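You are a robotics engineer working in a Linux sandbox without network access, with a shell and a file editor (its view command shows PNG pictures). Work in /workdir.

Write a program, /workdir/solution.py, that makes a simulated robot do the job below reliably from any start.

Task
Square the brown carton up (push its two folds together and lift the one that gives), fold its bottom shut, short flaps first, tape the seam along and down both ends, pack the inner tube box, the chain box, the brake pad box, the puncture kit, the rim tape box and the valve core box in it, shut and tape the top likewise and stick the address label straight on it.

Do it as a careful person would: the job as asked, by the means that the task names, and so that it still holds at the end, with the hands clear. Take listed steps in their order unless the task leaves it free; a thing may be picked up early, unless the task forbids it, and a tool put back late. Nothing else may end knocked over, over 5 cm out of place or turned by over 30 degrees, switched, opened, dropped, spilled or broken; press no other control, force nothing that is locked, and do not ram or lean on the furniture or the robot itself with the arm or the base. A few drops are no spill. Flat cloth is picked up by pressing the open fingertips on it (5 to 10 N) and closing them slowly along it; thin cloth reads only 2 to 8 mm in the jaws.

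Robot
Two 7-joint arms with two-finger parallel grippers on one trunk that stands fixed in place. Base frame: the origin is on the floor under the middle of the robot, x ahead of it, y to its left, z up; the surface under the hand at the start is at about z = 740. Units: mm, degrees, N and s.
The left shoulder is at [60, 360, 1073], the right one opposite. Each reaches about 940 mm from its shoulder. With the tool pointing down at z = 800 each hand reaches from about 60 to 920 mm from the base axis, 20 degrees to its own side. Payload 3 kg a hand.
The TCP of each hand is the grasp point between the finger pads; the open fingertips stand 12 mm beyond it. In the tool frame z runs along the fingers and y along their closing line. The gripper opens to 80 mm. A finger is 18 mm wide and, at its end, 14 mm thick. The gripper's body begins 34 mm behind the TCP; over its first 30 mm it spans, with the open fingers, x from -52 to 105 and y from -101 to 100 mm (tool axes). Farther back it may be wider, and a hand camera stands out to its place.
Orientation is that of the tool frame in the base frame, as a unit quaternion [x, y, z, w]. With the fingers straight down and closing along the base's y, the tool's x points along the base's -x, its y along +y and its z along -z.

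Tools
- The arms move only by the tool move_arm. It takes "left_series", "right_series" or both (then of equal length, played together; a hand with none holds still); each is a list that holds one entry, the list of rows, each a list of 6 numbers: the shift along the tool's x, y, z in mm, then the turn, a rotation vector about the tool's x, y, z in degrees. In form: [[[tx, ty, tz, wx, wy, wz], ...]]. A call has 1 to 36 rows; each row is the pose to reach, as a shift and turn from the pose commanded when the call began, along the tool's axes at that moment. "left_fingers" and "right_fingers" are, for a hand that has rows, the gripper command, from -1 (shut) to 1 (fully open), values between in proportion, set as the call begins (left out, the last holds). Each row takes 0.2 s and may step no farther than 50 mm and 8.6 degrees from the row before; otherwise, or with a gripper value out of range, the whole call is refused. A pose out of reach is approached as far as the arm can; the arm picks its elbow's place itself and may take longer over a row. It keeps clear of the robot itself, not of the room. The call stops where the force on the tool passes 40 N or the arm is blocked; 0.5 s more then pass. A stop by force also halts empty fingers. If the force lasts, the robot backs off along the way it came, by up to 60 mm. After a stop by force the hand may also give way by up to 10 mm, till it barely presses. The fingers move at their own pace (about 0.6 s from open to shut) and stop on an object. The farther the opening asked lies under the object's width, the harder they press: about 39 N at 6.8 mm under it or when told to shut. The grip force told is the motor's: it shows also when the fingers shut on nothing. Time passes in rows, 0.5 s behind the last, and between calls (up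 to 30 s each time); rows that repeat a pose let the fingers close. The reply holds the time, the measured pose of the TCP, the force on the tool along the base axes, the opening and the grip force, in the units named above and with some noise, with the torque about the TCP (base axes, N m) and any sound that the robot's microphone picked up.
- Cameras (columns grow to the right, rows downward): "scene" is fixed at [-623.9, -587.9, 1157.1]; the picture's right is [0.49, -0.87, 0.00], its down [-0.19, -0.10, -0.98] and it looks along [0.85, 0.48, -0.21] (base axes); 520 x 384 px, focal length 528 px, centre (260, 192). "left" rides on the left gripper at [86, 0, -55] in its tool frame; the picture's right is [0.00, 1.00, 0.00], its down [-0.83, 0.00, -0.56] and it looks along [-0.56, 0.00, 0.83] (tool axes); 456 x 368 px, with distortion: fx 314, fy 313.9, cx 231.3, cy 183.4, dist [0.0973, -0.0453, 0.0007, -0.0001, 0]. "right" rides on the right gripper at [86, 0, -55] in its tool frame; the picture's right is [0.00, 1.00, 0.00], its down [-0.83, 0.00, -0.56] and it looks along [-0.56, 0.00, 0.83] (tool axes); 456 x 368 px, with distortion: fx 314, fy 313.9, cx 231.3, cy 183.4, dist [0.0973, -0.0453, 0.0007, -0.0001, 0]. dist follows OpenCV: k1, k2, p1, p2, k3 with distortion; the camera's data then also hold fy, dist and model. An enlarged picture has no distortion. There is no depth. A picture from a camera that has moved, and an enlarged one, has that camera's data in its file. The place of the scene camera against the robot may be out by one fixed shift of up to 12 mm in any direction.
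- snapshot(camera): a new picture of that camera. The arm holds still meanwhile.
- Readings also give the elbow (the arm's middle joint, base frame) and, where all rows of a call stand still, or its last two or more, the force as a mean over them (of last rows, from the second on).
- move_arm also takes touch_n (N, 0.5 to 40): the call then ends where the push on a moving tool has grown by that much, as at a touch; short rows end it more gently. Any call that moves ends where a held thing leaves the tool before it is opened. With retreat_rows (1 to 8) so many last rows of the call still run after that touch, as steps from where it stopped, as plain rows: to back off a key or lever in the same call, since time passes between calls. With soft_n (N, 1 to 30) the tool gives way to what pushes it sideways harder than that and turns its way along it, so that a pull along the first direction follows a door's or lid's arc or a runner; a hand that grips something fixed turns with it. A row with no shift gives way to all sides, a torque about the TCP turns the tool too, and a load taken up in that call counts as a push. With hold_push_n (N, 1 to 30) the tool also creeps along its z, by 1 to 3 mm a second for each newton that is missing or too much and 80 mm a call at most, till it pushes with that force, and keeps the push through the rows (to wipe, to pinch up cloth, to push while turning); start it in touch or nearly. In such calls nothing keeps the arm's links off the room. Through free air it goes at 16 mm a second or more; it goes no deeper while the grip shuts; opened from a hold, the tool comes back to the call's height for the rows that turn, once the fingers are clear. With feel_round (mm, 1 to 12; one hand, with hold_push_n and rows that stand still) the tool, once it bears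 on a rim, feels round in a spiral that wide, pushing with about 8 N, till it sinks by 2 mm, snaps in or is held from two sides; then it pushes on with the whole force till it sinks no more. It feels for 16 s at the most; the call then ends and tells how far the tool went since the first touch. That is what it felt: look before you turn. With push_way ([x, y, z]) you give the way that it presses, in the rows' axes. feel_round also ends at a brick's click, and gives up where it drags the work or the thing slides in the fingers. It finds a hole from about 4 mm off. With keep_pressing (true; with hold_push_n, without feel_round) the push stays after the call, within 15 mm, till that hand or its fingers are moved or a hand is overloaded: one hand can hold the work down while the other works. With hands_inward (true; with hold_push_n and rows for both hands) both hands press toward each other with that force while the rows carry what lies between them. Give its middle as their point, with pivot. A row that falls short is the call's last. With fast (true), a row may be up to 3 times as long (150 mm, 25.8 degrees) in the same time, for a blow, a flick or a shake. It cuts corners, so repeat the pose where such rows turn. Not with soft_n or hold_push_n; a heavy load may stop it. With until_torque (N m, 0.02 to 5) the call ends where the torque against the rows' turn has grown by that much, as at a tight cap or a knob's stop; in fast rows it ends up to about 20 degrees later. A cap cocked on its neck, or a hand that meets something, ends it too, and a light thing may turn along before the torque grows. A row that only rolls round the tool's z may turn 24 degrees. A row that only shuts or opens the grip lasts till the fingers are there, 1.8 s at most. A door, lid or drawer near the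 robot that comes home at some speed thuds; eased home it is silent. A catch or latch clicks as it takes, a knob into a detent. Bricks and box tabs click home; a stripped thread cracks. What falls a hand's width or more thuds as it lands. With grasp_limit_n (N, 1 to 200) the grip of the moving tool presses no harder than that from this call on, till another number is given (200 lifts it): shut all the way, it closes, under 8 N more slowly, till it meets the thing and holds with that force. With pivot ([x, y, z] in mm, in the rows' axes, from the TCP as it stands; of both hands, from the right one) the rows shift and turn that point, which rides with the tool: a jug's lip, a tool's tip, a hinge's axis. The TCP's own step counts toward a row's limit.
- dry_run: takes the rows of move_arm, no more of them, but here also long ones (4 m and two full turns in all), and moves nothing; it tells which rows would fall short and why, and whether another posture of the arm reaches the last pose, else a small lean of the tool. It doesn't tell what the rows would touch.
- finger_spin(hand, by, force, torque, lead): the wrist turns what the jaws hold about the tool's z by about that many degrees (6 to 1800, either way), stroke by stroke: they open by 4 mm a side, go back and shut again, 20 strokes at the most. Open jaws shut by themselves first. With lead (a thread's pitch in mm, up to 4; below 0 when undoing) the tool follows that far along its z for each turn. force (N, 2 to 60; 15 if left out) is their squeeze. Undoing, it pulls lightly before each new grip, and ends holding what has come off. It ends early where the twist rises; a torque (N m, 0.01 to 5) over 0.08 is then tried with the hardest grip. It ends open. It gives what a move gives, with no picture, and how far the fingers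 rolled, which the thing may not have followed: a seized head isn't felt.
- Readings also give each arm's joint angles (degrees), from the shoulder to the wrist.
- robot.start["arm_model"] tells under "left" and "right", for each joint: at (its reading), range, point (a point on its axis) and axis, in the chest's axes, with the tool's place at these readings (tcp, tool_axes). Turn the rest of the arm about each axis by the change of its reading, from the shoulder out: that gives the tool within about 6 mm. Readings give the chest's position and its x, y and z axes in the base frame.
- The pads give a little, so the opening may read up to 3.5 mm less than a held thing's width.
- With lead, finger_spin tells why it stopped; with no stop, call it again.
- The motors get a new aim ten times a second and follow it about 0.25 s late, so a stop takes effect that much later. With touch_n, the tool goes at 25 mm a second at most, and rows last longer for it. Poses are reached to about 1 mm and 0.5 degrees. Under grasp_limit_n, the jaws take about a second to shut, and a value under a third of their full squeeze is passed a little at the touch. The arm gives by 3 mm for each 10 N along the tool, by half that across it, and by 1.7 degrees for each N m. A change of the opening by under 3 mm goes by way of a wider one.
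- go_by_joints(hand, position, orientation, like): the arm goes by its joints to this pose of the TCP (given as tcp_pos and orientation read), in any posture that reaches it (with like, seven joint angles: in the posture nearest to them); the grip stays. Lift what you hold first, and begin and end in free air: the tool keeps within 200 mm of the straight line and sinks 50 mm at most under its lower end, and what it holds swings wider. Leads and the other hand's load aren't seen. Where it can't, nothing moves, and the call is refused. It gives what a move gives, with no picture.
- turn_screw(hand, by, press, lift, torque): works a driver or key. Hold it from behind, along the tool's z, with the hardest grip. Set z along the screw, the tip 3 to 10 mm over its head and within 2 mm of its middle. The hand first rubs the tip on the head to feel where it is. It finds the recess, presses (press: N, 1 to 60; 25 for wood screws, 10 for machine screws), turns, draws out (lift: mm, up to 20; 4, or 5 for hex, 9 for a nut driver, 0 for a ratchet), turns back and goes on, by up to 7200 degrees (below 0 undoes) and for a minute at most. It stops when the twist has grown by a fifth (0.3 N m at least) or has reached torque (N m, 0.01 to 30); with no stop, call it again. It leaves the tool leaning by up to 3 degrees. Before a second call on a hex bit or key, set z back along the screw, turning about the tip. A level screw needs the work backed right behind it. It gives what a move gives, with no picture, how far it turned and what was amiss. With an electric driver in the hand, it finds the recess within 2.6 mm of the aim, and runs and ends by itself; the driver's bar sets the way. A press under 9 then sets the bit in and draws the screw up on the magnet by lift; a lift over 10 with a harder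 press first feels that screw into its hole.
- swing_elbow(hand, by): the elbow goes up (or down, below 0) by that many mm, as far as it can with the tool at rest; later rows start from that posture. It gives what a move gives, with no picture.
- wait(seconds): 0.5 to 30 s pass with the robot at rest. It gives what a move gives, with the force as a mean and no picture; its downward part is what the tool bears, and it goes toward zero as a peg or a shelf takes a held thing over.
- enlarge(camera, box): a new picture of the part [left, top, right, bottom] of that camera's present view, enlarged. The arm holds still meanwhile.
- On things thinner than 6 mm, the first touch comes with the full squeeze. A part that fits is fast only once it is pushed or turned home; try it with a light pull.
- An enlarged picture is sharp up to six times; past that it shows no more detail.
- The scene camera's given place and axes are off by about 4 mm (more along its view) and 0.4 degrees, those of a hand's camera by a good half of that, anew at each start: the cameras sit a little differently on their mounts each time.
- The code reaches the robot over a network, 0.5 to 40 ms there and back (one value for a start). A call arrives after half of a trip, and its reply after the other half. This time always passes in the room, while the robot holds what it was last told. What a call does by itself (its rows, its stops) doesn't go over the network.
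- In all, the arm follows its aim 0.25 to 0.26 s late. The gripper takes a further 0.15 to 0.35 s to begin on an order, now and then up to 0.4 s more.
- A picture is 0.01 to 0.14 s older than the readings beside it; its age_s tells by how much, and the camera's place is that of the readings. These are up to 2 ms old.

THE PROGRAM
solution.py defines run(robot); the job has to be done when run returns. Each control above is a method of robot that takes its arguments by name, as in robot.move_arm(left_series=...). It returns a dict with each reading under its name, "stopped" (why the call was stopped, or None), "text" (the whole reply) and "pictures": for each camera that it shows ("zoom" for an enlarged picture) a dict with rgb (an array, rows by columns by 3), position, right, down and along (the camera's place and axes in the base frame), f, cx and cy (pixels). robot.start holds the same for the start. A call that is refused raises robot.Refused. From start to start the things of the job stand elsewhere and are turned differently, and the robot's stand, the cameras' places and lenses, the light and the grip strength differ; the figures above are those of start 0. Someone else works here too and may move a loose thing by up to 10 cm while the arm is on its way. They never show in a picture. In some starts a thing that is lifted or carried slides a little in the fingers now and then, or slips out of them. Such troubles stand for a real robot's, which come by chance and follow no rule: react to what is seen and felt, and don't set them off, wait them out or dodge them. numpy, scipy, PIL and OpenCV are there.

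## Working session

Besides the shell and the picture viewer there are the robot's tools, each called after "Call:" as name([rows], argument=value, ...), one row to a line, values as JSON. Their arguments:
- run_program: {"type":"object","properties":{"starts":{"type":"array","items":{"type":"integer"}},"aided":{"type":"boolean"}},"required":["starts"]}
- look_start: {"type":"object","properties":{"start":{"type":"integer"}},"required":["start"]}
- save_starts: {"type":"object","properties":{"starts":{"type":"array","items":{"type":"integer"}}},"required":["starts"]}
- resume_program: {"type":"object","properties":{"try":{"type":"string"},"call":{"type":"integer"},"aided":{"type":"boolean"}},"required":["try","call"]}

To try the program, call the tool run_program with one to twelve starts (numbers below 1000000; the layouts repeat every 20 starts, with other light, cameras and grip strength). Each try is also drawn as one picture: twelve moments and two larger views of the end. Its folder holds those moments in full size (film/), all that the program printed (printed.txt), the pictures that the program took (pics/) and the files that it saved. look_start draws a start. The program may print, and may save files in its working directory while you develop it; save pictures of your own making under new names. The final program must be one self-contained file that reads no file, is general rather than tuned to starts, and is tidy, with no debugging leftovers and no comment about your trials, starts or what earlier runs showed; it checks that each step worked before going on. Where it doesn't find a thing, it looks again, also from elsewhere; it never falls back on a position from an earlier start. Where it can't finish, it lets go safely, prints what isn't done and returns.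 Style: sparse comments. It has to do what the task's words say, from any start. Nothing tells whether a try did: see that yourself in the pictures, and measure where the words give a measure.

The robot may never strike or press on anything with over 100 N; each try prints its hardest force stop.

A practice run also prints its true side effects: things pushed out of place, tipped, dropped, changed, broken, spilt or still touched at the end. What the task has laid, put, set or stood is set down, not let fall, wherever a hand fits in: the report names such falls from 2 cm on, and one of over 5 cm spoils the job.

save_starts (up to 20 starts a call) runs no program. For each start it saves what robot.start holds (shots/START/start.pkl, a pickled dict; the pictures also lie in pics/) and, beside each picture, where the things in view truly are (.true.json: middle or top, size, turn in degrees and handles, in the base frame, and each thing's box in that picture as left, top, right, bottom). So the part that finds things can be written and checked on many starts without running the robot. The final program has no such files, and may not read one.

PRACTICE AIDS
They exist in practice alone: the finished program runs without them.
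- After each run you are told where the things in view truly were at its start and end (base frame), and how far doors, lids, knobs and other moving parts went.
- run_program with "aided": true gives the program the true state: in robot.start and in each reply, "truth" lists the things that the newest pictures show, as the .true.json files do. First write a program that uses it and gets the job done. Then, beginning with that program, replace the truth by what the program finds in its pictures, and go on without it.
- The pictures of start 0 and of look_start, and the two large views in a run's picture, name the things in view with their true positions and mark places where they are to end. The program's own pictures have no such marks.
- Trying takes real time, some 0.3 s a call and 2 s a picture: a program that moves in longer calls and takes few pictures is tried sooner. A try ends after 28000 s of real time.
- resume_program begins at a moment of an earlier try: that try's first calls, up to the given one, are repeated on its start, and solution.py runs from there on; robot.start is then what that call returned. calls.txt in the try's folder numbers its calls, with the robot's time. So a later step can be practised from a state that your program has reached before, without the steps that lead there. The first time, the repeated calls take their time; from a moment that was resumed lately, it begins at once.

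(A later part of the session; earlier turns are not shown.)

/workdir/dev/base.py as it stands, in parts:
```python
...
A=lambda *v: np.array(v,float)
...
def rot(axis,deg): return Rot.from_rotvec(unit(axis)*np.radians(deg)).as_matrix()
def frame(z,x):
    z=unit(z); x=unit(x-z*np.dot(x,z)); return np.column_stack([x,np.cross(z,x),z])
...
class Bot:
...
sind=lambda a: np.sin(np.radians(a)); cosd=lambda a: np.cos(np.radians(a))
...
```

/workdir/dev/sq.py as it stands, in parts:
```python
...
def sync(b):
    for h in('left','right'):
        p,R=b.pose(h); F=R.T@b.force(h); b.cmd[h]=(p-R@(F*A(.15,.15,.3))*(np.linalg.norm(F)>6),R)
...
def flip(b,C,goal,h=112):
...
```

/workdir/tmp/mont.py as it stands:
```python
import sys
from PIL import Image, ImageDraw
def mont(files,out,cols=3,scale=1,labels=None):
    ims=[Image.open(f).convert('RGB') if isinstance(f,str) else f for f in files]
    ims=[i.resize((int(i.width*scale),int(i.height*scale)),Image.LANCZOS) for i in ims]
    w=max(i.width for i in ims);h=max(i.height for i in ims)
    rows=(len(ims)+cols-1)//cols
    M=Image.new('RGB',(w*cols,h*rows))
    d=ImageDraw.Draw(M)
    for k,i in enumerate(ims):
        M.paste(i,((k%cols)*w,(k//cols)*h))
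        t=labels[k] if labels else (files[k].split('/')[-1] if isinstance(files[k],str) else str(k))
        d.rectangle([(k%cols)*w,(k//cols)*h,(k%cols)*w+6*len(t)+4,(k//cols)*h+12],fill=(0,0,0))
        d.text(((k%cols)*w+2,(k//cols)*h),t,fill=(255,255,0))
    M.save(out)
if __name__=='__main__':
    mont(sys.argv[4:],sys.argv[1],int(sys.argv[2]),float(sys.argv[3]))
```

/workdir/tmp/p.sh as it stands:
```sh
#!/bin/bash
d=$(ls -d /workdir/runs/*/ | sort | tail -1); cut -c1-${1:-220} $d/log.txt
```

```bash
cd /workdir; ls; ls runs | tail -5; cat dev/base.py; cat dev/mk.sh
```

```text
dev
pics
runs
shots
solution.py
start0
tmp
035_start2
036_start2
037_start2
038_start2
039_start2
import numpy as np, cv2, json
from scipy.spatial.transform import Rotation as Rot
np.set_printoptions(precision=1, suppress=True, linewidth=160)
A=lambda *v: np.array(v,float)
X,Y,Z=np.eye(3)
def unit(v):
    v=np.asarray(v,float); return v/np.linalg.norm(v)
def rot(axis,deg): return Rot.from_rotvec(unit(axis)*np.radians(deg)).as_matrix()
def frame(z,x):
    z=unit(z); x=unit(x-z*np.dot(x,z)); return np.column_stack([x,np.cross(z,x),z])
DOWN=frame(-Z,-X)
def angle(R): return np.degrees(Rot.from_matrix(R).magnitude())
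class Abort(Exception): pass
class Bot:
    def __init__(s,robot):
        s.r=robot; s.cmd={}; s.take(robot.start)
        for h in('left','right'): s.cmd[h]=s.pose(h)
    def take(s,rep):
        if 'left_tcp_pos' in rep: s.last=rep
        if rep.get('truth'): s.truth=rep['truth']
        return rep
    def pose(s,h): return A(*s.last[h+'_tcp_pos']),Rot.from_quat(s.last[h+'_orientation']).as_matrix()
    def force(s,h): return A(*s.last[h+'_ft_force'])
    def gap(s,h): return s.last[h+'_finger_gap']
    def show(s,tag='',hs=('left','right')):
        for h in hs:
            p,R=s.pose(h); print(tag,h,p,'z',np.round(R[:,2],2).tolist(),'F',s.force(h),'T',s.last[h+'_torque'],'gap',s.gap(h),s.last[h+'_grasp_force'],'q',np.round(s.last[h+'_joint angles']).astype(int).tolist(),'|',s.last.get('stopped'))
    def move(s,left=None,right=None,lf=None,rf=None,step=40,turn=7.5,hold=0,**kw):
        W={h:(w if isinstance(w,list) else [w]) for h,w in(('left',left),('right',right)) if w is not None}
        for h,f in (('left',lf),('right',rf)):
            if f is not None and h not in W: W[h]=[s.cmd[h]]
        n=max(len(w) for w in W.values())
        for h in W: W[h]=[s.cmd[h]]+W[h]+[W[h][-1]]*(n-len(W[h]))
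        P={h:[] for h in W}
        for i in range(n):
            k=max(1,int(np.ceil(max(max(np.linalg.norm(w[i+1][0]-w[i][0])/step,angle(w[i][1].T@w[i+1][1])/turn) for w in W.values())-1e-6)))
            for h,w in W.items():
                rv=Rot.from_matrix(w[i][1].T@w[i+1][1]).as_rotvec()
                for j in range(1,k+1):
                    P[h].append((w[i][0]+(w[i+1][0]-w[i][0])*j/k,w[i][1]@Rot.from_rotvec(rv*j/k).as_matrix()))
        for h in P: P[h]+=[P[h][-1]]*hold
        N=len(next(iter(P.values())))
        i=0
        while i<N:
            m=36
            for h in P:
                for j,(p,R) in enumerate(P[h][i:i+36]):
                    if angle(s.cmd[h][1].T@R)>170: m=min(m,max(j,1));break
            args=dict(kw)
            for h,f in(('left',lf),('right',rf)):
                if h not in P: continue
                p0,R0=s.cmd[h]
                args[h+'_series']=[[[float(v) for v in np.r_[R0.T@(p-p0),Rot.from_matrix(R0.T@R).as_rotvec(degrees=True)]] for p,R in P[h][i:i+m]]]
                if f is not None: args[h+'_fingers']=float(np.clip(f/40-1,-1,1))
            rep=s.take(s.r.move_arm(**args))
            for h in P:
                s.cmd[h]=P[h][min(i+m,N)-1]
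                p,R=s.pose(h)
                if rep['stopped'] or np.linalg.norm(p-s.cmd[h][0])>12 or angle(R.T@s.cmd[h][1])>5 or 'hold_push_n' in kw or 'soft_n' in kw:
                    F=R.T@s.force(h)
                    s.cmd[h]=(p-R@(F*A(.15,.15,.3))*(np.linalg.norm(F)>2),R)
            if rep['stopped']:
                print('STOP',rep['stopped'][:90])
                if 'touch_n' not in kw and not getattr(s,'lax',0): s.show(); tr(s,name='stop'); raise Abort
                return rep
            i+=m
        return rep
    def snap(s,cam,name=None,box=None):
        rep=s.r.enlarge(camera=cam,box=box) if box else s.r.snapshot(camera=cam)
        s.take(rep)
        pic=rep['pictures']['zoom' if box else cam]
        if name: cv2.imwrite(name+'.png',np.ascontiguousarray(pic['rgb'][:,:,::-1])); json.dump({k:(np.asarray(v).tolist()) for k,v in pic.items() if k!='rgb'},open(name+'.json','w'))
        return pic
CAMP=A(86,0,-55); CAMA=unit(A(-.5614,0,.8275))
def campose(eye,target,down):
    al=unit(target-eye); d=unit(down-al*np.dot(down,al)); r=np.cross(d,al)
    C=np.column_stack([r,d,al]); Ct=np.column_stack([Y,np.cross(CAMA,Y),CAMA])
    R=C@Ct.T
    return eye-R@CAMP,R
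def tr(b,*keys,cam='scene',name=None):
    b.snap(cam,name)
    o=[]
    for t in b.truth:
        n=t['name']
        if n=='brown carton': o.append('C%s y%s t%s'%(t['centre'],t['yaw'],t['tilt']))
        elif 'now' in t: o.append('%s=%g'%(''.join(w[0] for w in n.split()[2:]),t['now']))
        elif any(k in n for k in keys): o.append('%s%s y%s t%s'%(n,t.get('centre'),t.get('yaw'),t.get('tilt')))
    print('   ',' '.join(sorted(o)))
def FF(b,tag=''):
    print(tag,'L',b.pose('left')[0],b.force('left'),'R',b.pose('right')[0],b.force('right'))
def tip(p,R): return (A(*p)-12*R[:,2],R)
def mul(a,b): return a[0]+a[1]@b[0],a[1]@b[1]
def inv(a): return -a[1].T@a[0],a[1].T
def gunR(travel,lean):
    a=-Z*np.cos(np.radians(lean))-travel*np.sin(np.radians(lean)); b=-travel*np.cos(np.radians(lean))+Z*np.sin(np.radians(lean))
    return np.column_stack([a,b,np.cross(a,b)])
def gun_grip(al=22):
    z=A(np.sin(np.radians(al)),0,-np.cos(np.radians(al)))
    return (A(-194,31.5,1),frame(z,X))
sind=lambda a: np.sin(np.radians(a)); cosd=lambda a: np.cos(np.radians(a))
def lean(out,t):
    return frame(-Z*cosd(t)-out*sind(t),out)
def touch(p,R,at): return (p-R@A(*at),R)
import builtins
_log=open('log.txt','w')
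def print(*a,**k): builtins.print(*a,**k,file=_log,flush=True)
def rest(R,pts,p,n):
    q=np.array(pts,float)@R.T; m=q.mean(0)
    return p-m+n*(m@n-(q@n).min()),R
def tip_pts(y0,y1): return [(x,y,12) for x in(-9,9) for y in(y0,y1)]
#!/bin/bash
cd /workdir; cat dev/base.py dev/vis.py dev/kin.py "$@" | sed 's/^def run(robot)/def run0(robot)/' > solution.py
cat >> solution.py <<'Q'
def run(robot):
    try: run0(robot)
    except Abort: print('aborted')
Q
```

```bash
cd /workdir; cat dev/sq.py; cat dev/e1.py; cat dev/vis.py; cat dev/kin.py
```

```text
def square(b,F,over=134):
    def L(th,ph,hy,pre=0,dz=0):
        t=np.clip(th-ph-48,0,70)
        return mul(F,touch(A(-15,hy+220*cosd(ph)+3.5*sind(min(th,90))-pre,2.5+220*sind(ph)+dz),lean(Y,t),(-9,0,12)))
    def R(th,ph,hy,pre=0,dz=0):
        return mul(F,touch(A(-20,hy-150*cosd(th-ph)+pre,4.6+150*sind(th-ph)+dz),rot(X,10+ph)@DOWN,(0,-20,12)))
    b.move(left=L(2,0,-110,-6,110),right=R(2,0,-110,-6,110),lf=40,rf=40)
    b.move(left=L(2,0,-110,-6,8),right=R(2,0,-110,-6,8),step=20)
    b.move(left=L(2,0,-110,-6),right=R(2,0,-110,-6),step=4,hold=2)
    b.move(left=L(2,0,-110,7),right=R(2,0,-110,7),step=2,hold=2)
    def S(th): return th,np.interp(th,[35,60,80,100,130,160],[0,17,28,35,42,40]),np.interp(th,[0,40,100,130],[-110,-135,-190,-210]),np.interp(th,[8,20,60,90],[7,3.5,2,1])
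    for ths in ((4,6,8,11,14,17,20,25,30,35),range(40,101,5),list(range(105,over,5))+[over]):
        b.move(left=[L(*S(t)) for t in ths],right=[R(*S(t)) for t in ths],step=10,hold=2); FF(b,ths[-1]); tr(b,name='a%d'%ths[-1])
    P=[(140,34,-210,1),(130,28,-212,1),(120,21,-214,1),(110,14,-216,1),(101,8,-218,1)]
    b.move(left=[L(*p) for p in P],right=[R(*p) for p in P],step=10,hold=2); FF(b); tr(b,name='b')
    b.move(left=L(92,5,-220,-8),right=R(92,5,-220,-12,8),step=4)
    b.move(left=L(92,5,-220,-12,100),right=R(92,5,-220,-70,50)); tr(b,name='d')
def turn1(b,C,goal):
    w0=-35
    def H(s,pre,dz=0): return touch(A(0,s*(113.5-pre),38+dz),rot(Y,w0)@lean(s*Y,50),(-9,0,12))
    def both(Ts,pre,dz=0,**kw):
        return b.move(left=[mul(T,H(1,pre,dz)) for T in Ts],right=[mul(T,H(-1,pre,dz)) for T in Ts],**kw)
    both([C],-55,70,lf=50,rf=50); both([C],-50); pre=2
    for k in range(4):
        both([C],pre,step=8,hold=3); f=(b.force('left')-b.force('right'))@C[1][:,1]/2
        if f>11: break
        pre+=(13-f)/3.2
    FF(b,'sq'); tr(b,name='t0')
    end=(goal[0]+A(0,0,126.5),goal[1]@rot(Y,90))
    P0=mul(C,(A(0,0,38),np.eye(3)))[0]; P1=mul(end,(A(0,0,38),np.eye(3)))[0]
    Ts=[(C[0]+70*Z,C[1])]
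    for k in np.linspace(0,1,13)[1:]:
        R=C[1]@Rot.from_rotvec(k*Rot.from_matrix(C[1].T@end[1]).as_rotvec()).as_matrix()
        p=P0+(P1-P0)*k; p[2]=P0[2]+70
        Ts.append((p-R@A(0,0,38),R))
    both(Ts,pre,step=25); FF(b,'turned'); tr(b,name='t1')
    both([(end[0]+6*Z,end[1])],pre,step=20); both([end],pre,step=3,hold=2); FF(b,'down')
    both([end],-15,step=6)
    b.move(left=(b.cmd['left'][0]+A(0,30,130),b.cmd['left'][1]),right=(b.cmd['right'][0]+A(0,-30,130),b.cmd['right'][1])); tr(b,name='t2')
    b.show()
def up(q,d): return q[0]+d*Z,q[1]
def longs(b,C,rim,tops=(20,40,60,90)):
    def H(s,al,r=45,off=0):
        n=s*Y*cosd(al)+Z*sind(al); d=-s*Y*sind(al)+Z*cosd(al)
        return mul(C,rest(lean(s*Y,25),tip_pts(-30,30),A(0,s*75,rim)+r*d+(3.5+off)*n,n))
    b.move(left=H(1,0,150,30),right=H(-1,0,150,30),lf=60,rf=60)
    b.move(left=H(1,0,45,20),right=H(-1,0,45,20)); tr(b,name='l0')
    a0=0
    for top in tops:
        al=list(range(a0,top,10))+[top]; a0=top
        b.move(left=[H(1,a) for a in al],right=[H(-1,a) for a in al],step=8,hold=4); FF(b,top); tr(b,name='l%d'%top)
    return H
def shortH(C,rim):
    def H(s,al,r=None,off=0):
        if r is None: r=np.interp(al,[110,150],[42,33])
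        n=s*Y*cosd(al)+Z*sind(al); d=-s*Y*sind(al)+Z*cosd(al)
        return mul(C,rest(rot(X,-15*s)@DOWN,tip_pts(-s*40,-s*54),A(0,s*110,rim)+r*d+(1+off)*n,n))
    return H
GT=(A(-182,31.5,2),gun_grip(10)[1])
def holdpose(C,rim,x,dz): return mul(C,touch(A(x,0,rim+3.5+dz),DOWN,(0,0,12)))
def pickgun(b,G):
    p,R=mul(G,GT); R0=rot(X,-8)@R
    go(b,'right',(p+100*Z,R0),like=[0,16,8,160,-24,5,-148])
    b.move(right=(p,R0),step=15,rf=50); b.move(rf=0,hold=5); b.show(hs=['right'])
    b.move(right=(p+300*Z,R0),step=15,hold=2); tr(b,'gun')
    return (GT[0],G[1].T@R0)
def holdflaps(b,C,rim,x,a0=44):
    r=(75+3.5*cosd(a0)-40)/sind(a0)
    b.move(left=holdpose(C,rim,x,80),lf=80)
    for al in (a0,54,65,77,90):
        y=75-r*sind(al)+3.5*cosd(al); h=r*cosd(al)+3.5*sind(al)-3.5
        b.move(left=holdpose(C,rim,x,h-1.5*(al>a0)),lf=2*y); FF(b,al); tr(b,name='h%d'%al)
    for dz in (-4,-6):
        b.move(left=holdpose(C,rim,x,dz),hold=2); FF(b,dz); tr(b,name='h')
def longH(C,rim):
    def H(s,al,r=45,off=0):
        n=s*Y*cosd(al)+Z*sind(al); d=-s*Y*sind(al)+Z*cosd(al)
        return mul(C,rest(lean(s*Y,25),tip_pts(-30,30),A(0,s*75,rim)+r*d+(3.5+off)*n,n))
    return H
GT=(A(-184,33,2),frame(-Z,-X))
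def holdpose(C,rim,x,dz): return mul(C,touch(A(x,0,rim+3.5+dz),lean(X,0),(0,0,12)))
def pickgun(b,G):
    p,R=mul(G,GT); R0=rot(G[1][:,0],-8)@R
    b.move(right=(p+100*Z,R0),rf=50)
    b.move(right=(p,R0),step=15); b.move(rf=0,hold=5); b.show(hs=['right'])
    b.move(right=(p+60*Z,R0),step=15,hold=2); tr(b,'gun'); b.show(hs=['right'])
    b.move(right=(p+300*Z,R0))
def yawto(b,C,D,z):
    G=(A(0,-76.75,z),lean(X,0))
    b.move(left=up(mul(C,G),60),lf=40)
    b.move(left=mul(C,G),step=20); b.move(lf=0,hold=4)
    rv=Rot.from_matrix(C[1].T@D[1]).as_rotvec()
    Ts=[(C[0]+(D[0]-C[0])*k+1*Z,C[1]@Rot.from_rotvec(rv*k).as_matrix()) for k in np.linspace(0,1,10)]
    b.move(left=[mul(T,G) for T in Ts]+[mul(D,G)],hold=2); b.move(lf=40,hold=3); tr(b,name='y')
    b.move(left=up(mul(D,G),70))
def sync(b):
    for h in('left','right'):
        p,R=b.pose(h); F=R.T@b.force(h); b.cmd[h]=(p-R@(F*A(.15,.15,.3))*(np.linalg.norm(F)>6),R)
def az(a): return A(cosd(a),sind(a),0)
def between(C,D,k): return C[0]+(D[0]-C[0])*k,C[1]@Rot.from_rotvec(k*Rot.from_matrix(C[1].T@D[1]).as_rotvec()).as_matrix()
def endH(C,s,h,t,pre):
    e=-9 if t<90 else 9
    return mul(C,touch(A(s*(113.5-pre),0,h-e),lean(s*X,t),(e,0,12)))
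def clamp(b,C,h,t,want=12):
    b.move(left=up(endH(C,1,h,t,-25),90),right=up(endH(C,-1,h,t,-25),90),lf=50,rf=50)
    b.move(left=endH(C,1,h,t,-20),right=endH(C,-1,h,t,-20)); pre=2
    for k in range(4):
        b.move(left=endH(C,1,h,t,pre),right=endH(C,-1,h,t,pre),step=8,hold=2); f=(b.force('left')-b.force('right'))@C[1][:,0]/2
        if f>want-1: break
        pre+=(want+1-f)/3.2
    FF(b,'clamp'); return pre
def yaw2(b,C,D,h):
    pre=clamp(b,C,h,20)
    Ts=[up(between(C,D,k),4) for k in np.linspace(0,1,8)]+[D]
    b.move(left=[endH(T,1,h,20,pre) for T in Ts],right=[endH(T,-1,h,20,pre) for T in Ts],step=20,hold=1); FF(b)
    b.move(left=endH(D,1,h,20,-25),right=endH(D,-1,h,20,-25),step=10); tr(b)
def flip(b,C,goal,h=112):
    pre=clamp(b,C,h,68); b.show()
    p0=C[0]+h*Z; p1=goal+(179-h)*Z; L=[];R=[]
    def add(p,w,t,pr=pre):
        Rw=C[1]@rot(X,w); T=(p-Rw@(h*Z),Rw); L.append(endH(T,1,h,t,pr)); R.append(endH(T,-1,h,t,pr))
    for k in np.linspace(0,1,25):
        p=p0+(p1-p0)*k; p[2]=C[0][2]+190; add(p,180*k,np.interp(k,[0,.3,.7,1],[68,90,90,115]))
    b.move(left=L[:13],right=R[:13],turn=6); b.show(); tr(b,name='f1')
    b.move(left=L[13:],right=R[13:],turn=6); b.show(); tr(b,name='f2'); L=[];R=[]
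    add(p1+6*Z,180,115); b.move(left=L[-1],right=R[-1],step=20); add(p1-Z,180,115); b.move(left=L[-1],right=R[-1],step=3,hold=1); b.show()
    add(p1,180,115,-25); b.move(left=L[-1],right=R[-1],step=8); tr(b,name='f3')
    b.move(left=[up(L[-1],160),(goal+A(0,220,300),DOWN)],right=[up(R[-1],160),(goal+A(0,-220,300),DOWN)]); b.show()
def putgun(b,G):
    p,R=mul(G,GT); R0=rot(G[1][:,0],-8)@R
    b.move(right=(p+300*Z,R0)); b.move(right=(p+25*Z,R0),step=30)
    b.move(right=(p-8*Z,R0),step=5,touch_n=6); b.move(rf=55,hold=3); b.move(right=up(b.cmd['right'],150)); tr(b,'gun',cam='right')
def run(robot):
    b=Bot(robot); sync(b)
    b.move(left=(A(400,250,1100),DOWN))
    putgun(b,(A(592,-302,770),np.eye(3)))
    C=(A(416,48,740),rot(Z,46)); D=(A(400,20,740),rot(Z,90))
    yaw2(b,C,D,150)
    flip(b,D,A(400,0,740))
def cam_axes(pic): return A(*pic['position']),np.column_stack([pic['right'],pic['down'],pic['along']])
def intrinsics(pic):
    return np.array([[pic['f'],0,pic['cx']],[0,pic.get('fy',pic['f']),pic['cy']],[0,0,1.]]),np.array(pic.get('dist',[0]*5),float)
def project(pic,P):
    c,R=cam_axes(pic); K,D=intrinsics(pic)
    Q=(np.asarray(P,float).reshape(-1,3)-c)@R
    n=Q[:,:2]/np.maximum(Q[:,2:],1e-3); r2=np.minimum((n**2).sum(1,keepdims=True),1.3)
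    x,y=n[:,:1],n[:,1:]
    n=n*(1+D[0]*r2+D[1]*r2**2+D[4]*r2**3)+np.hstack([2*D[2]*x*y+D[3]*(r2+2*x*x),D[2]*(r2+2*y*y)+2*D[3]*x*y])*(r2<1.3)
    return (n*[K[0,0],K[1,1]]+K[:2,2]).reshape(np.shape(P)[:-1]+(2,))
def rays(pic,uv):
    c,R=cam_axes(pic); K,D=intrinsics(pic)
    n=cv2.undistortPoints(np.asarray(uv,float).reshape(-1,1,2),K,D).reshape(-1,2)
    d=np.c_[n,np.ones(len(n))]@R.T
    return c,d/np.linalg.norm(d,axis=1,keepdims=True)
def on_plane(pic,uv,p0,n=Z):
    c,d=rays(pic,uv)
    if np.isscalar(p0): p0=A(0,0,p0)
    return c+d*(((p0-c)@n)/(d@n))[:,None]
def ortho(pic,origin,u,v,nu,nv,res=1.):
    a,b=np.meshgrid(np.arange(nu)*res,np.arange(nv)*res)
    uv=project(pic,origin+a[...,None]*u+b[...,None]*v).astype(np.float32)
    return cv2.remap(np.ascontiguousarray(pic['rgb']),uv[...,0],uv[...,1],cv2.INTER_LINEAR)
def skew(a): return np.array([[0,-a[2],a[1]],[a[2],0,-a[0]],[-a[1],a[0],0]])
class Arm:
    def __init__(s,start,h):
        m=start['arm_model'][h]; c=A(*start['chest position'])
        s.at=A(*m['at']); s.lo,s.hi=np.array(m['range']).T
        s.pt=np.array(m['point'])+c; s.ax=np.array([unit(a) for a in m['axis']])
        s.K=[skew(a) for a in s.ax]; s.K2=[k@k for k in s.K]
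        s.tcp=A(*m['tcp'])+c; T=np.array(m['tool_axes']); s.R=frame(T[2],T[0])
    def fk(s,q):
        R=np.eye(3); t=np.zeros(3); P=[]; W=[]
        for i,a in enumerate(np.radians(q-s.at)):
            P.append(R@s.pt[i]+t); W.append(R@s.ax[i])
            R=R@(np.eye(3)+np.sin(a)*s.K[i]+(1-np.cos(a))*s.K2[i]); t=P[-1]-R@s.pt[i]
        return R@s.tcp+t,R@s.R,np.array(P),np.array(W)
    def ik(s,pose,q,n=60,pull=.15):
        q=np.array(q,float); mid=(s.lo+s.hi)/2; half=(s.hi-s.lo)/2
        for k in range(n):
            p,R,P,W=s.fk(q)
            e=np.r_[(pose[0]-p)/300,Rot.from_matrix(pose[1]@R.T).as_rotvec()]
            J=np.vstack([np.cross(W,p-P).T/300,W.T])
            Ji=J.T@np.linalg.inv(J@J.T+1e-3*np.eye(6))
            u=(q-mid)/half
            g=-pull*(u**5+A(0,0,.5,0,0,0,0)*u)*(k<n-8)
            d=Ji@e+g-Ji@(J@g)
            d*=min(1,.35/np.abs(d).max())
            q=np.clip(q+np.degrees(d),s.lo+1,s.hi-1)
            if np.abs(d).max()<2e-3 and np.abs(e).max()<3e-3: break
        return q,np.linalg.norm(e)*300
    def margin(s,q): return min((q-s.lo).min(),(s.hi-q).min())
    def solve(s,pose):
        d=pose[0]-pose[1][:,2]*207-s.pt[0]; az=np.degrees(np.arctan2(d[1],d[0]))*s.ax[0][2]
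        out=[]
        for q5 in (0,-90,90):
            for q7 in (-150,-45,60):
                q,e=s.ik(pose,A(az,0,0,110,q5,60,q7))
                if e<3 and not any(np.abs(q-o).max()<15 for o in out): out.append(q)
        return sorted(out,key=lambda q:-s.margin(q))
def go(b,h,pose,like=None):
    import pickle
    arm=Arm(b.r.start if 'arm_model' in b.r.start else pickle.load(open('/workdir/shots/2/start.pkl','rb')),h)
    if like is None: q=arm.solve(pose)[0]
    else: q=arm.ik(pose,A(*like))[0]
    rep=b.take(b.r.go_by_joints(hand=h,position=[float(v) for v in pose[0]],orientation=[float(v) for v in Rot.from_matrix(pose[1]).as_quat()],like=[float(v) for v in q]))
    b.cmd[h]=pose if not rep['stopped'] else b.pose(h)
    if rep['stopped']: print('GO',rep['stopped'])
    return rep
```

```bash
cd /workdir; ls runs/039_start2 runs/039_start2/film; cat runs/039_start2/calls.txt | tail -32 | cut -c1-200; cat runs/039_start2/log.txt | cut -c1-220; cat tmp/v.sh; tmp/v.sh 3 1 f1 f2 f3
```

```text
runs/039_start2:
calls.txt
f1.json
f1.png
f2.json
f2.png
film
film.png
log.txt
pics
printed.txt
solution.py
stop.json
stop.png

runs/039_start2/film:
00_221s.png
01_234s.png
02_247s.png
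03_247s.png
04_265s.png
05_283s.png
06_290s.png
07_301s.png
08_315s.png
09_315s.png
10_317s.png
11_317s.png
180 254.3 s move_arm
181 256.9 s move_arm
182 256.9 s snapshot
183 258.6 s move_arm
184 259.7 s move_arm
185 265.2 s go_by_joints
186 265.2 s snapshot
187 267.7 s move_arm
188 271.0 s move_arm
189 273.5 s move_arm
190 275.2 s move_arm
191 277.1 s move_arm
192 278.5 s move_arm
193 278.5 s snapshot
194 282.6 s move_arm
195 283.7 s move_arm
196 285.2 s move_arm
197 286.3 s move_arm
198 288.9 s move_arm
199 290.0 s move_arm
200 290.0 s snapshot
201 291.9 s move_arm
202 293.1 s move_arm
203 294.6 s move_arm
204 295.7 s move_arm
205 301.4 s move_arm
206 301.4 s snapshot
207 311.6 s move_arm
208 315.2 s move_arm
209 315.2 s snapshot
210 317.0 s move_arm
211 317.0 s snapshot
STOP stopped in row 6 (right hand): the force on the tool changed by as much as was asked; the 
    C[361.0, 101.0, 866.0] y-133.0 t90 bw=92.5 fbf=90.4 lbf=94.5 rbf=96.5 red tape gun[451.0, -256.0, 769.0] y-1.0 t0 rw=87.5
clamp L [503.4 140.3 907.7] [ 6.8  9.3 -0.9] R [330.2 -42.4 905.2] [-7. -9.  1.]
 L [400.5 146.3 906.6] [-1.7 12.4  0.7] R [ 402.2 -105.1  906.3] [ -0.1 -13.    0.1]
    C[325.0, 21.0, 866.0] y-88.0 t90 bbf=90.3 fbf=90.4 ltf=-0 lw=87.5 rbf=96.5 rtf=-0 rw=87.5
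clamp L [400.9 148.5 856.3] [ 0.5 12.3  1.2] R [ 402.2 -107.4  855.6] [  0.3 -13.9   0. ]
 left [400.9 148.5 856.3] z [-0.0, -0.93, -0.37] F [ 0.5 12.3  1.2] T [-0.06, 0.01, -0.07] gap 50.2 0.7 q [17, 12, -8, 154, 94, 68, -164] | None
 right [ 402.2 -107.4  855.6] z [0.0, 0.93, -0.38] F [  0.3 -13.9   0. ] T [0.04, 0.0, 0.06] gap 49.9 0.1 q [109, -74, -112, 160, 5, 1, -110] | None
 left [400.4 136.8 928.4] z [0.01, -1.0, 0.0] F [ 0.3 13.7 -0.5] T [0.05, 0.06, 0.07] gap 50.1 0.3 q [11, 12, -8, 154, 94, 91, -76] | None
 right [ 401.8 -114.6  927.7] z [-0.0, 1.0, -0.01] F [  0.  -13.7  -0.4] T [0.02, -0.02, 0.11] gap 49.9 0.4 q [99, -77, -104, 158, 43, 21, -53] | None
    C[417.0, 11.0, 1004.0] y-89.0 t178 bbf=90.2 bw=92.5 fbf=90.4 ltf=-0 lw=87.5 rbf=95.2 rtf=-0 rw=87.5
 left [402.1 128.6 950.6] z [-0.0, -0.91, -0.42] F [-0.4 33.9 -0.2] T [-0.08, 0.05, -0.27] gap 50.1 0.0 q [-85, 48, 98, 161, 54, 19, -130] | None
 right [ 403.6 -127.4  952. ] z [0.0, 0.9, -0.43] F [ -0.7 -33.6  -0.2] T [0.08, -0.02, 0.32] gap 49.9 0.1 q [95, -63, -91, 165, 12, 10, -100] | None
    C[328.0, 1.0, 961.0] y-88.0 t90 bbf=90.1 bw=92.5 fbf=90.3 ltf=-0 lw=87.5 rbf=94.4 rtf=-0 rw=87.5
STOP stopped in row 6 (left hand): the force on the tool passed its limit at 57 N (the readings
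 left [403.6 128.7 856.7] z [0.0, -0.91, -0.42] F [0.8 8.8 4.1] T [-0.17, 0.13, -0.19] gap 50.1 0.1 q [-70, 59, 77, 157, 55, 10, -146] | stopped in row 6 (left hand): the force on the tool passed its limit at 57 N (the r
 right [ 405.3 -128.   854.6] z [0.0, 0.91, -0.42] F [ 0.5 -7.3  4.9] T [0.07, 0.12, 0.26] gap 49.9 0.3 q [106, -69, -110, 161, 8, 4, -112] | stopped in row 6 (left hand): the force on the tool passed its limit at 57 N (
    C[328.0, 0.0, 866.0] y-87.0 t90 bbf=90.1 fbf=90.3 ltf=-0 lw=87.5 rbf=94.4 rtf=-0 rw=87.5
aborted
#!/bin/bash
# usage: v.sh cols scale pattern...   (latest run)
d=$(ls -d /workdir/runs/*/ | sort | tail -1); c=$1; s=$2; shift 2; cd $d; f=""; for p in "$@"; do f="$f $(ls -v $p.png)"; done; python3 /workdir/tmp/mont.py /workdir/tmp/m.png $c $s $fls: cannot access 'f3.png': No such file or directory
```

View /workdir/tmp/m.png

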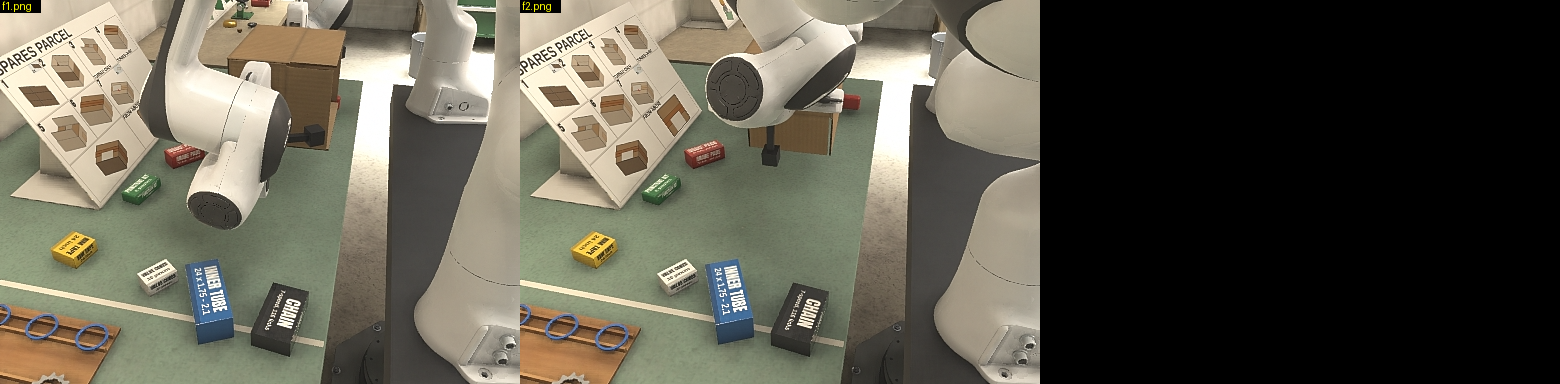

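```bash
cd /workdir; python3 - <<'E'
s=open('dev/base.py').read()
s=s.replace("return frame(-Z*cosd(t)-out*sind(t),out)","return frame(-Z*cosd(t)-out*sind(t),out*cosd(t)-Z*sind(t))")
open('dev/base.py','w').write(s)
E
cat > dev/e1.py <<'E'
def run(robot):
    b=Bot(robot); sync(b)
    D=(A(400,20,740),rot(Z,90))
    flip(b,D,A(400,0,740))
E
dev/mk.sh dev/sq.py dev/e1.py
```

```text
(no output)
```

Call:
resume_program(try="039_start2", call=200, aided=true)

```text
start 2: the program ran to its end; ended at 317 s after 14 calls; force stops 0; side effects: none; picture: runs/040_start2/film.png
truly, at the start (base frame, mm): brown carton middle [423.0, 100.0, 742.0], turned -90.0 degrees; inner tube box middle [420.0, 412.0, 761.0], turned 117.0 degrees; brown carton inside top [378.0, 100.0, 818.0], turned -90.0 degrees; chain box middle [314.0, 415.0, 754.0], turned 84.0 degrees; brake pad box middle [600.0, 31.0, 755.0], turned -131.0 degrees; puncture kit middle [638.0, 167.0, 751.0], turned -103.0 degrees; rim tape box middle [671.0, 353.0, 752.0], turned 77.0 degrees; valve core box middle [512.0, 381.0, 752.0], turned -127.0 degrees; address label middle [423.0, -410.0, 815.0], turned -90.0 degrees; brown carton back top flap middle [512.0, -50.0, 751.0], turned to 0.0 degrees (shut 90.0, open 0.0); brown carton back wall middle [423.0, -50.0, 751.0], turned to 178.0 degrees (shut 90.0, open 0.0); brown carton back bottom flap middle [334.0, -50.0, 751.0], turned to 0.0 degrees (shut 90.0, open 0.0); brown carton front top flap middle [512.0, 100.0, 742.0], turned to 0.0 degrees (shut 90.0, open 0.0); red tape gun middle [452.0, -254.0, 769.0], turned 0.0 degrees; brown carton left top flap middle [508.0, 135.0, 748.0], turned to 0.0 degrees (shut 90.0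, open 0.0); brown carton left wall middle [423.0, 135.0, 748.0], turned to 2.0 degrees (shut 90.0, open 0.0)
truly, at the end (base frame, mm): brown carton middle [477.0, -1.0, 792.0], turned -93.0 degrees; inner tube box middle [420.0, 412.0, 761.0], turned 117.0 degrees; brown carton inside top [400.0, 3.0, 748.0], turned -93.0 degrees; chain box middle [314.0, 415.0, 754.0], turned 84.0 degrees; brake pad box middle [600.0, 31.0, 755.0], turned -131.0 degrees; puncture kit middle [638.0, 167.0, 751.0], turned -103.0 degrees; rim tape box middle [671.0, 353.0, 752.0], turned 77.0 degrees; valve core box middle [512.0, 381.0, 752.0], turned -127.0 degrees; address label middle [423.0, -410.0, 815.0], turned -90.0 degrees; brown carton left top flap middle [406.0, 112.0, 877.0], turned to -0.0 degrees (shut 90.0, open 0.0); brown carton right top flap middle [394.0, -112.0, 877.0], turned to -0.0 degrees (shut 90.0, open 0.0); brown carton left wall middle [406.0, 112.0, 792.0], turned to 87.5 degrees (shut 90.0, open 0.0); brown carton right wall middle [394.0, -112.0, 792.0], turned to 87.5 degrees (shut 90.0, open 0.0); brown carton back top flap middle [324.0, 1.0, 881.0], turned to 1.3 degrees (shut 90.0, open 0.0); brown carton front top flap middle [477.0, -1.0, 881.0], turned to 0.3 degrees (shut 90.0, open 0.0); red tape gun middle [451.0, -256.0, 769.0], turned -1.0 degrees
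truly, parts that move: brown carton back top flap turns from 90 (shut) to 0 (open) degrees: 0 at the start, 0 to 1.3 on the way, 1.3 at the end; brown carton back wall turns from 90 (shut) to 0 (open) degrees: 178 at the start, 92.5 to 178 on the way, 92.5 at the end; brown carton back bottom flap turns from 90 (shut) to 0 (open) degrees: 0 at the start, 0 to 90.3 on the way, 90.2 at the end; brown carton front top flap turns from 90 (shut) to 0 (open) degrees: 0 at the start, 0 to 0.3 on the way, 0.3 at the end; brown carton left top flap turns from 90 (shut) to 0 (open) degrees: 0 at the start, 0 to 0 on the way, -0 at the end; brown carton left wall turns from 90 (shut) to 0 (open) degrees: 2 at the start, 2 to 87.5 on the way, 87.5 at the end; brown carton right bottom flap turns from 90 (shut) to 0 (open) degrees: 96.5 at the start, 93.4 to 96.5 on the way, 93.4 at the end; brown carton right wall turns from 90 (shut) to 0 (open) degrees: 87.5 at the start, 87.5 to 87.5 on the way, 87.5 at the end
```

```bash
cd /workdir; tmp/p.sh | cut -c1-200; tmp/v.sh 3 1 f1 f2 f3
```

```text
clamp L [401.7 148.1 855.3] [ 0.4 12.5 -0.3] R [ 401.  -107.8  856.7] [  0.4 -13.   -0.9]
 left [401.7 148.1 855.3] z [0.0, -0.93, -0.38] F [ 0.4 12.5 -0.3] T [-0.04, 0.01, -0.05] gap 50.0 0.1 q [17, 12, -8, 153, 94, 68, -164] | None
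 right [ 401.  -107.8  856.7] z [0.0, 0.92, -0.38] F [  0.4 -13.   -0.9] T [0.07, 0.05, 0.15] gap 49.9 0.0 q [108, -74, -112, 160, 4, 1, -110] | None
 left [401.3 136.1 928.3] z [0.0, -1.0, -0.01] F [-0.1 13.5  0.2] T [-0.04, 0.04, -0.08] gap 50.0 0.2 q [11, 12, -8, 154, 94, 90, -75] | None
 right [ 400.7 -115.2  928.6] z [0.01, 1.0, 0.0] F [  0.2 -14.2  -0.6] T [0.02, 0.01, 0.03] gap 50.2 0.5 q [98, -78, -104, 159, 43, 21, -53] | None
    C[418.0, 10.0, 1005.0] y-90.0 t177 bbf=90.2 bw=92.5 fbf=90.4 lbf=93.1 ltf=-0 lw=87.5 rbf=95.1 rtf=-0 rw=87.5
 left [401.  128.4 933.5] z [-0.0, -0.9, -0.43] F [-1.  13.3  0. ] T [-0.01, 0.08, -0.26] gap 50.2 0.7 q [16, -4, -2, 157, 90, 61, 30] | None
 right [ 400.8 -128.1  934.7] z [0.0, 0.9, -0.43] F [  2.5 -13.8  -0.8] T [0.05, -0.04, -0.03] gap 50.2 0.1 q [98, -41, -83, 160, 67, 24, 39] | None
    C[477.0, -1.0, 912.0] y-93.0 t90 bbf=90.2 bw=92.5 fbf=90.4 lbf=92.1 ltf=-0 lw=87.5 rbf=93.5 rtf=-0 rw=87.5
 left [401.2 128.  813. ] z [-0.0, -0.91, -0.42] F [ 0.9 11.3  8.2] T [-0.15, 0.28, -0.32] gap 50.2 0.1 q [17, 20, -3, 150, 99, 64, 12] | None
 right [ 399.9 -128.2  813.9] z [0.01, 0.91, -0.42] F [  0.9 -15.3  11.9] T [0.2, -0.06, -0.04] gap 50.2 0.5 q [119, -57, -112, 152, 71, 15, 16] | None
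    C[477.0, -1.0, 792.0] y-93.0 t90 bw=92.5 fbf=90.3 lbf=91.7 ltf=-0 lw=87.5 rbf=93.4 rtf=-0 rw=87.5
 left [ 401.9  220.4 1039.2] z [0.0, 0.0, -1.0] F [ 0.  -0.9 -0.1] T [-0.02, 0.04, 0.03] gap 50.0 0.0 q [13, -30, 10, 153, 6, 57, 18] | None
 right [ 399.5 -220.9 1039.1] z [-0.0, -0.0, -1.0] F [ 0.3  0.7 -0.4] T [0.0, 0.01, -0.02] gap 49.9 0.0 q [55, -35, -32, 152, -20, 60, 39] | None
```

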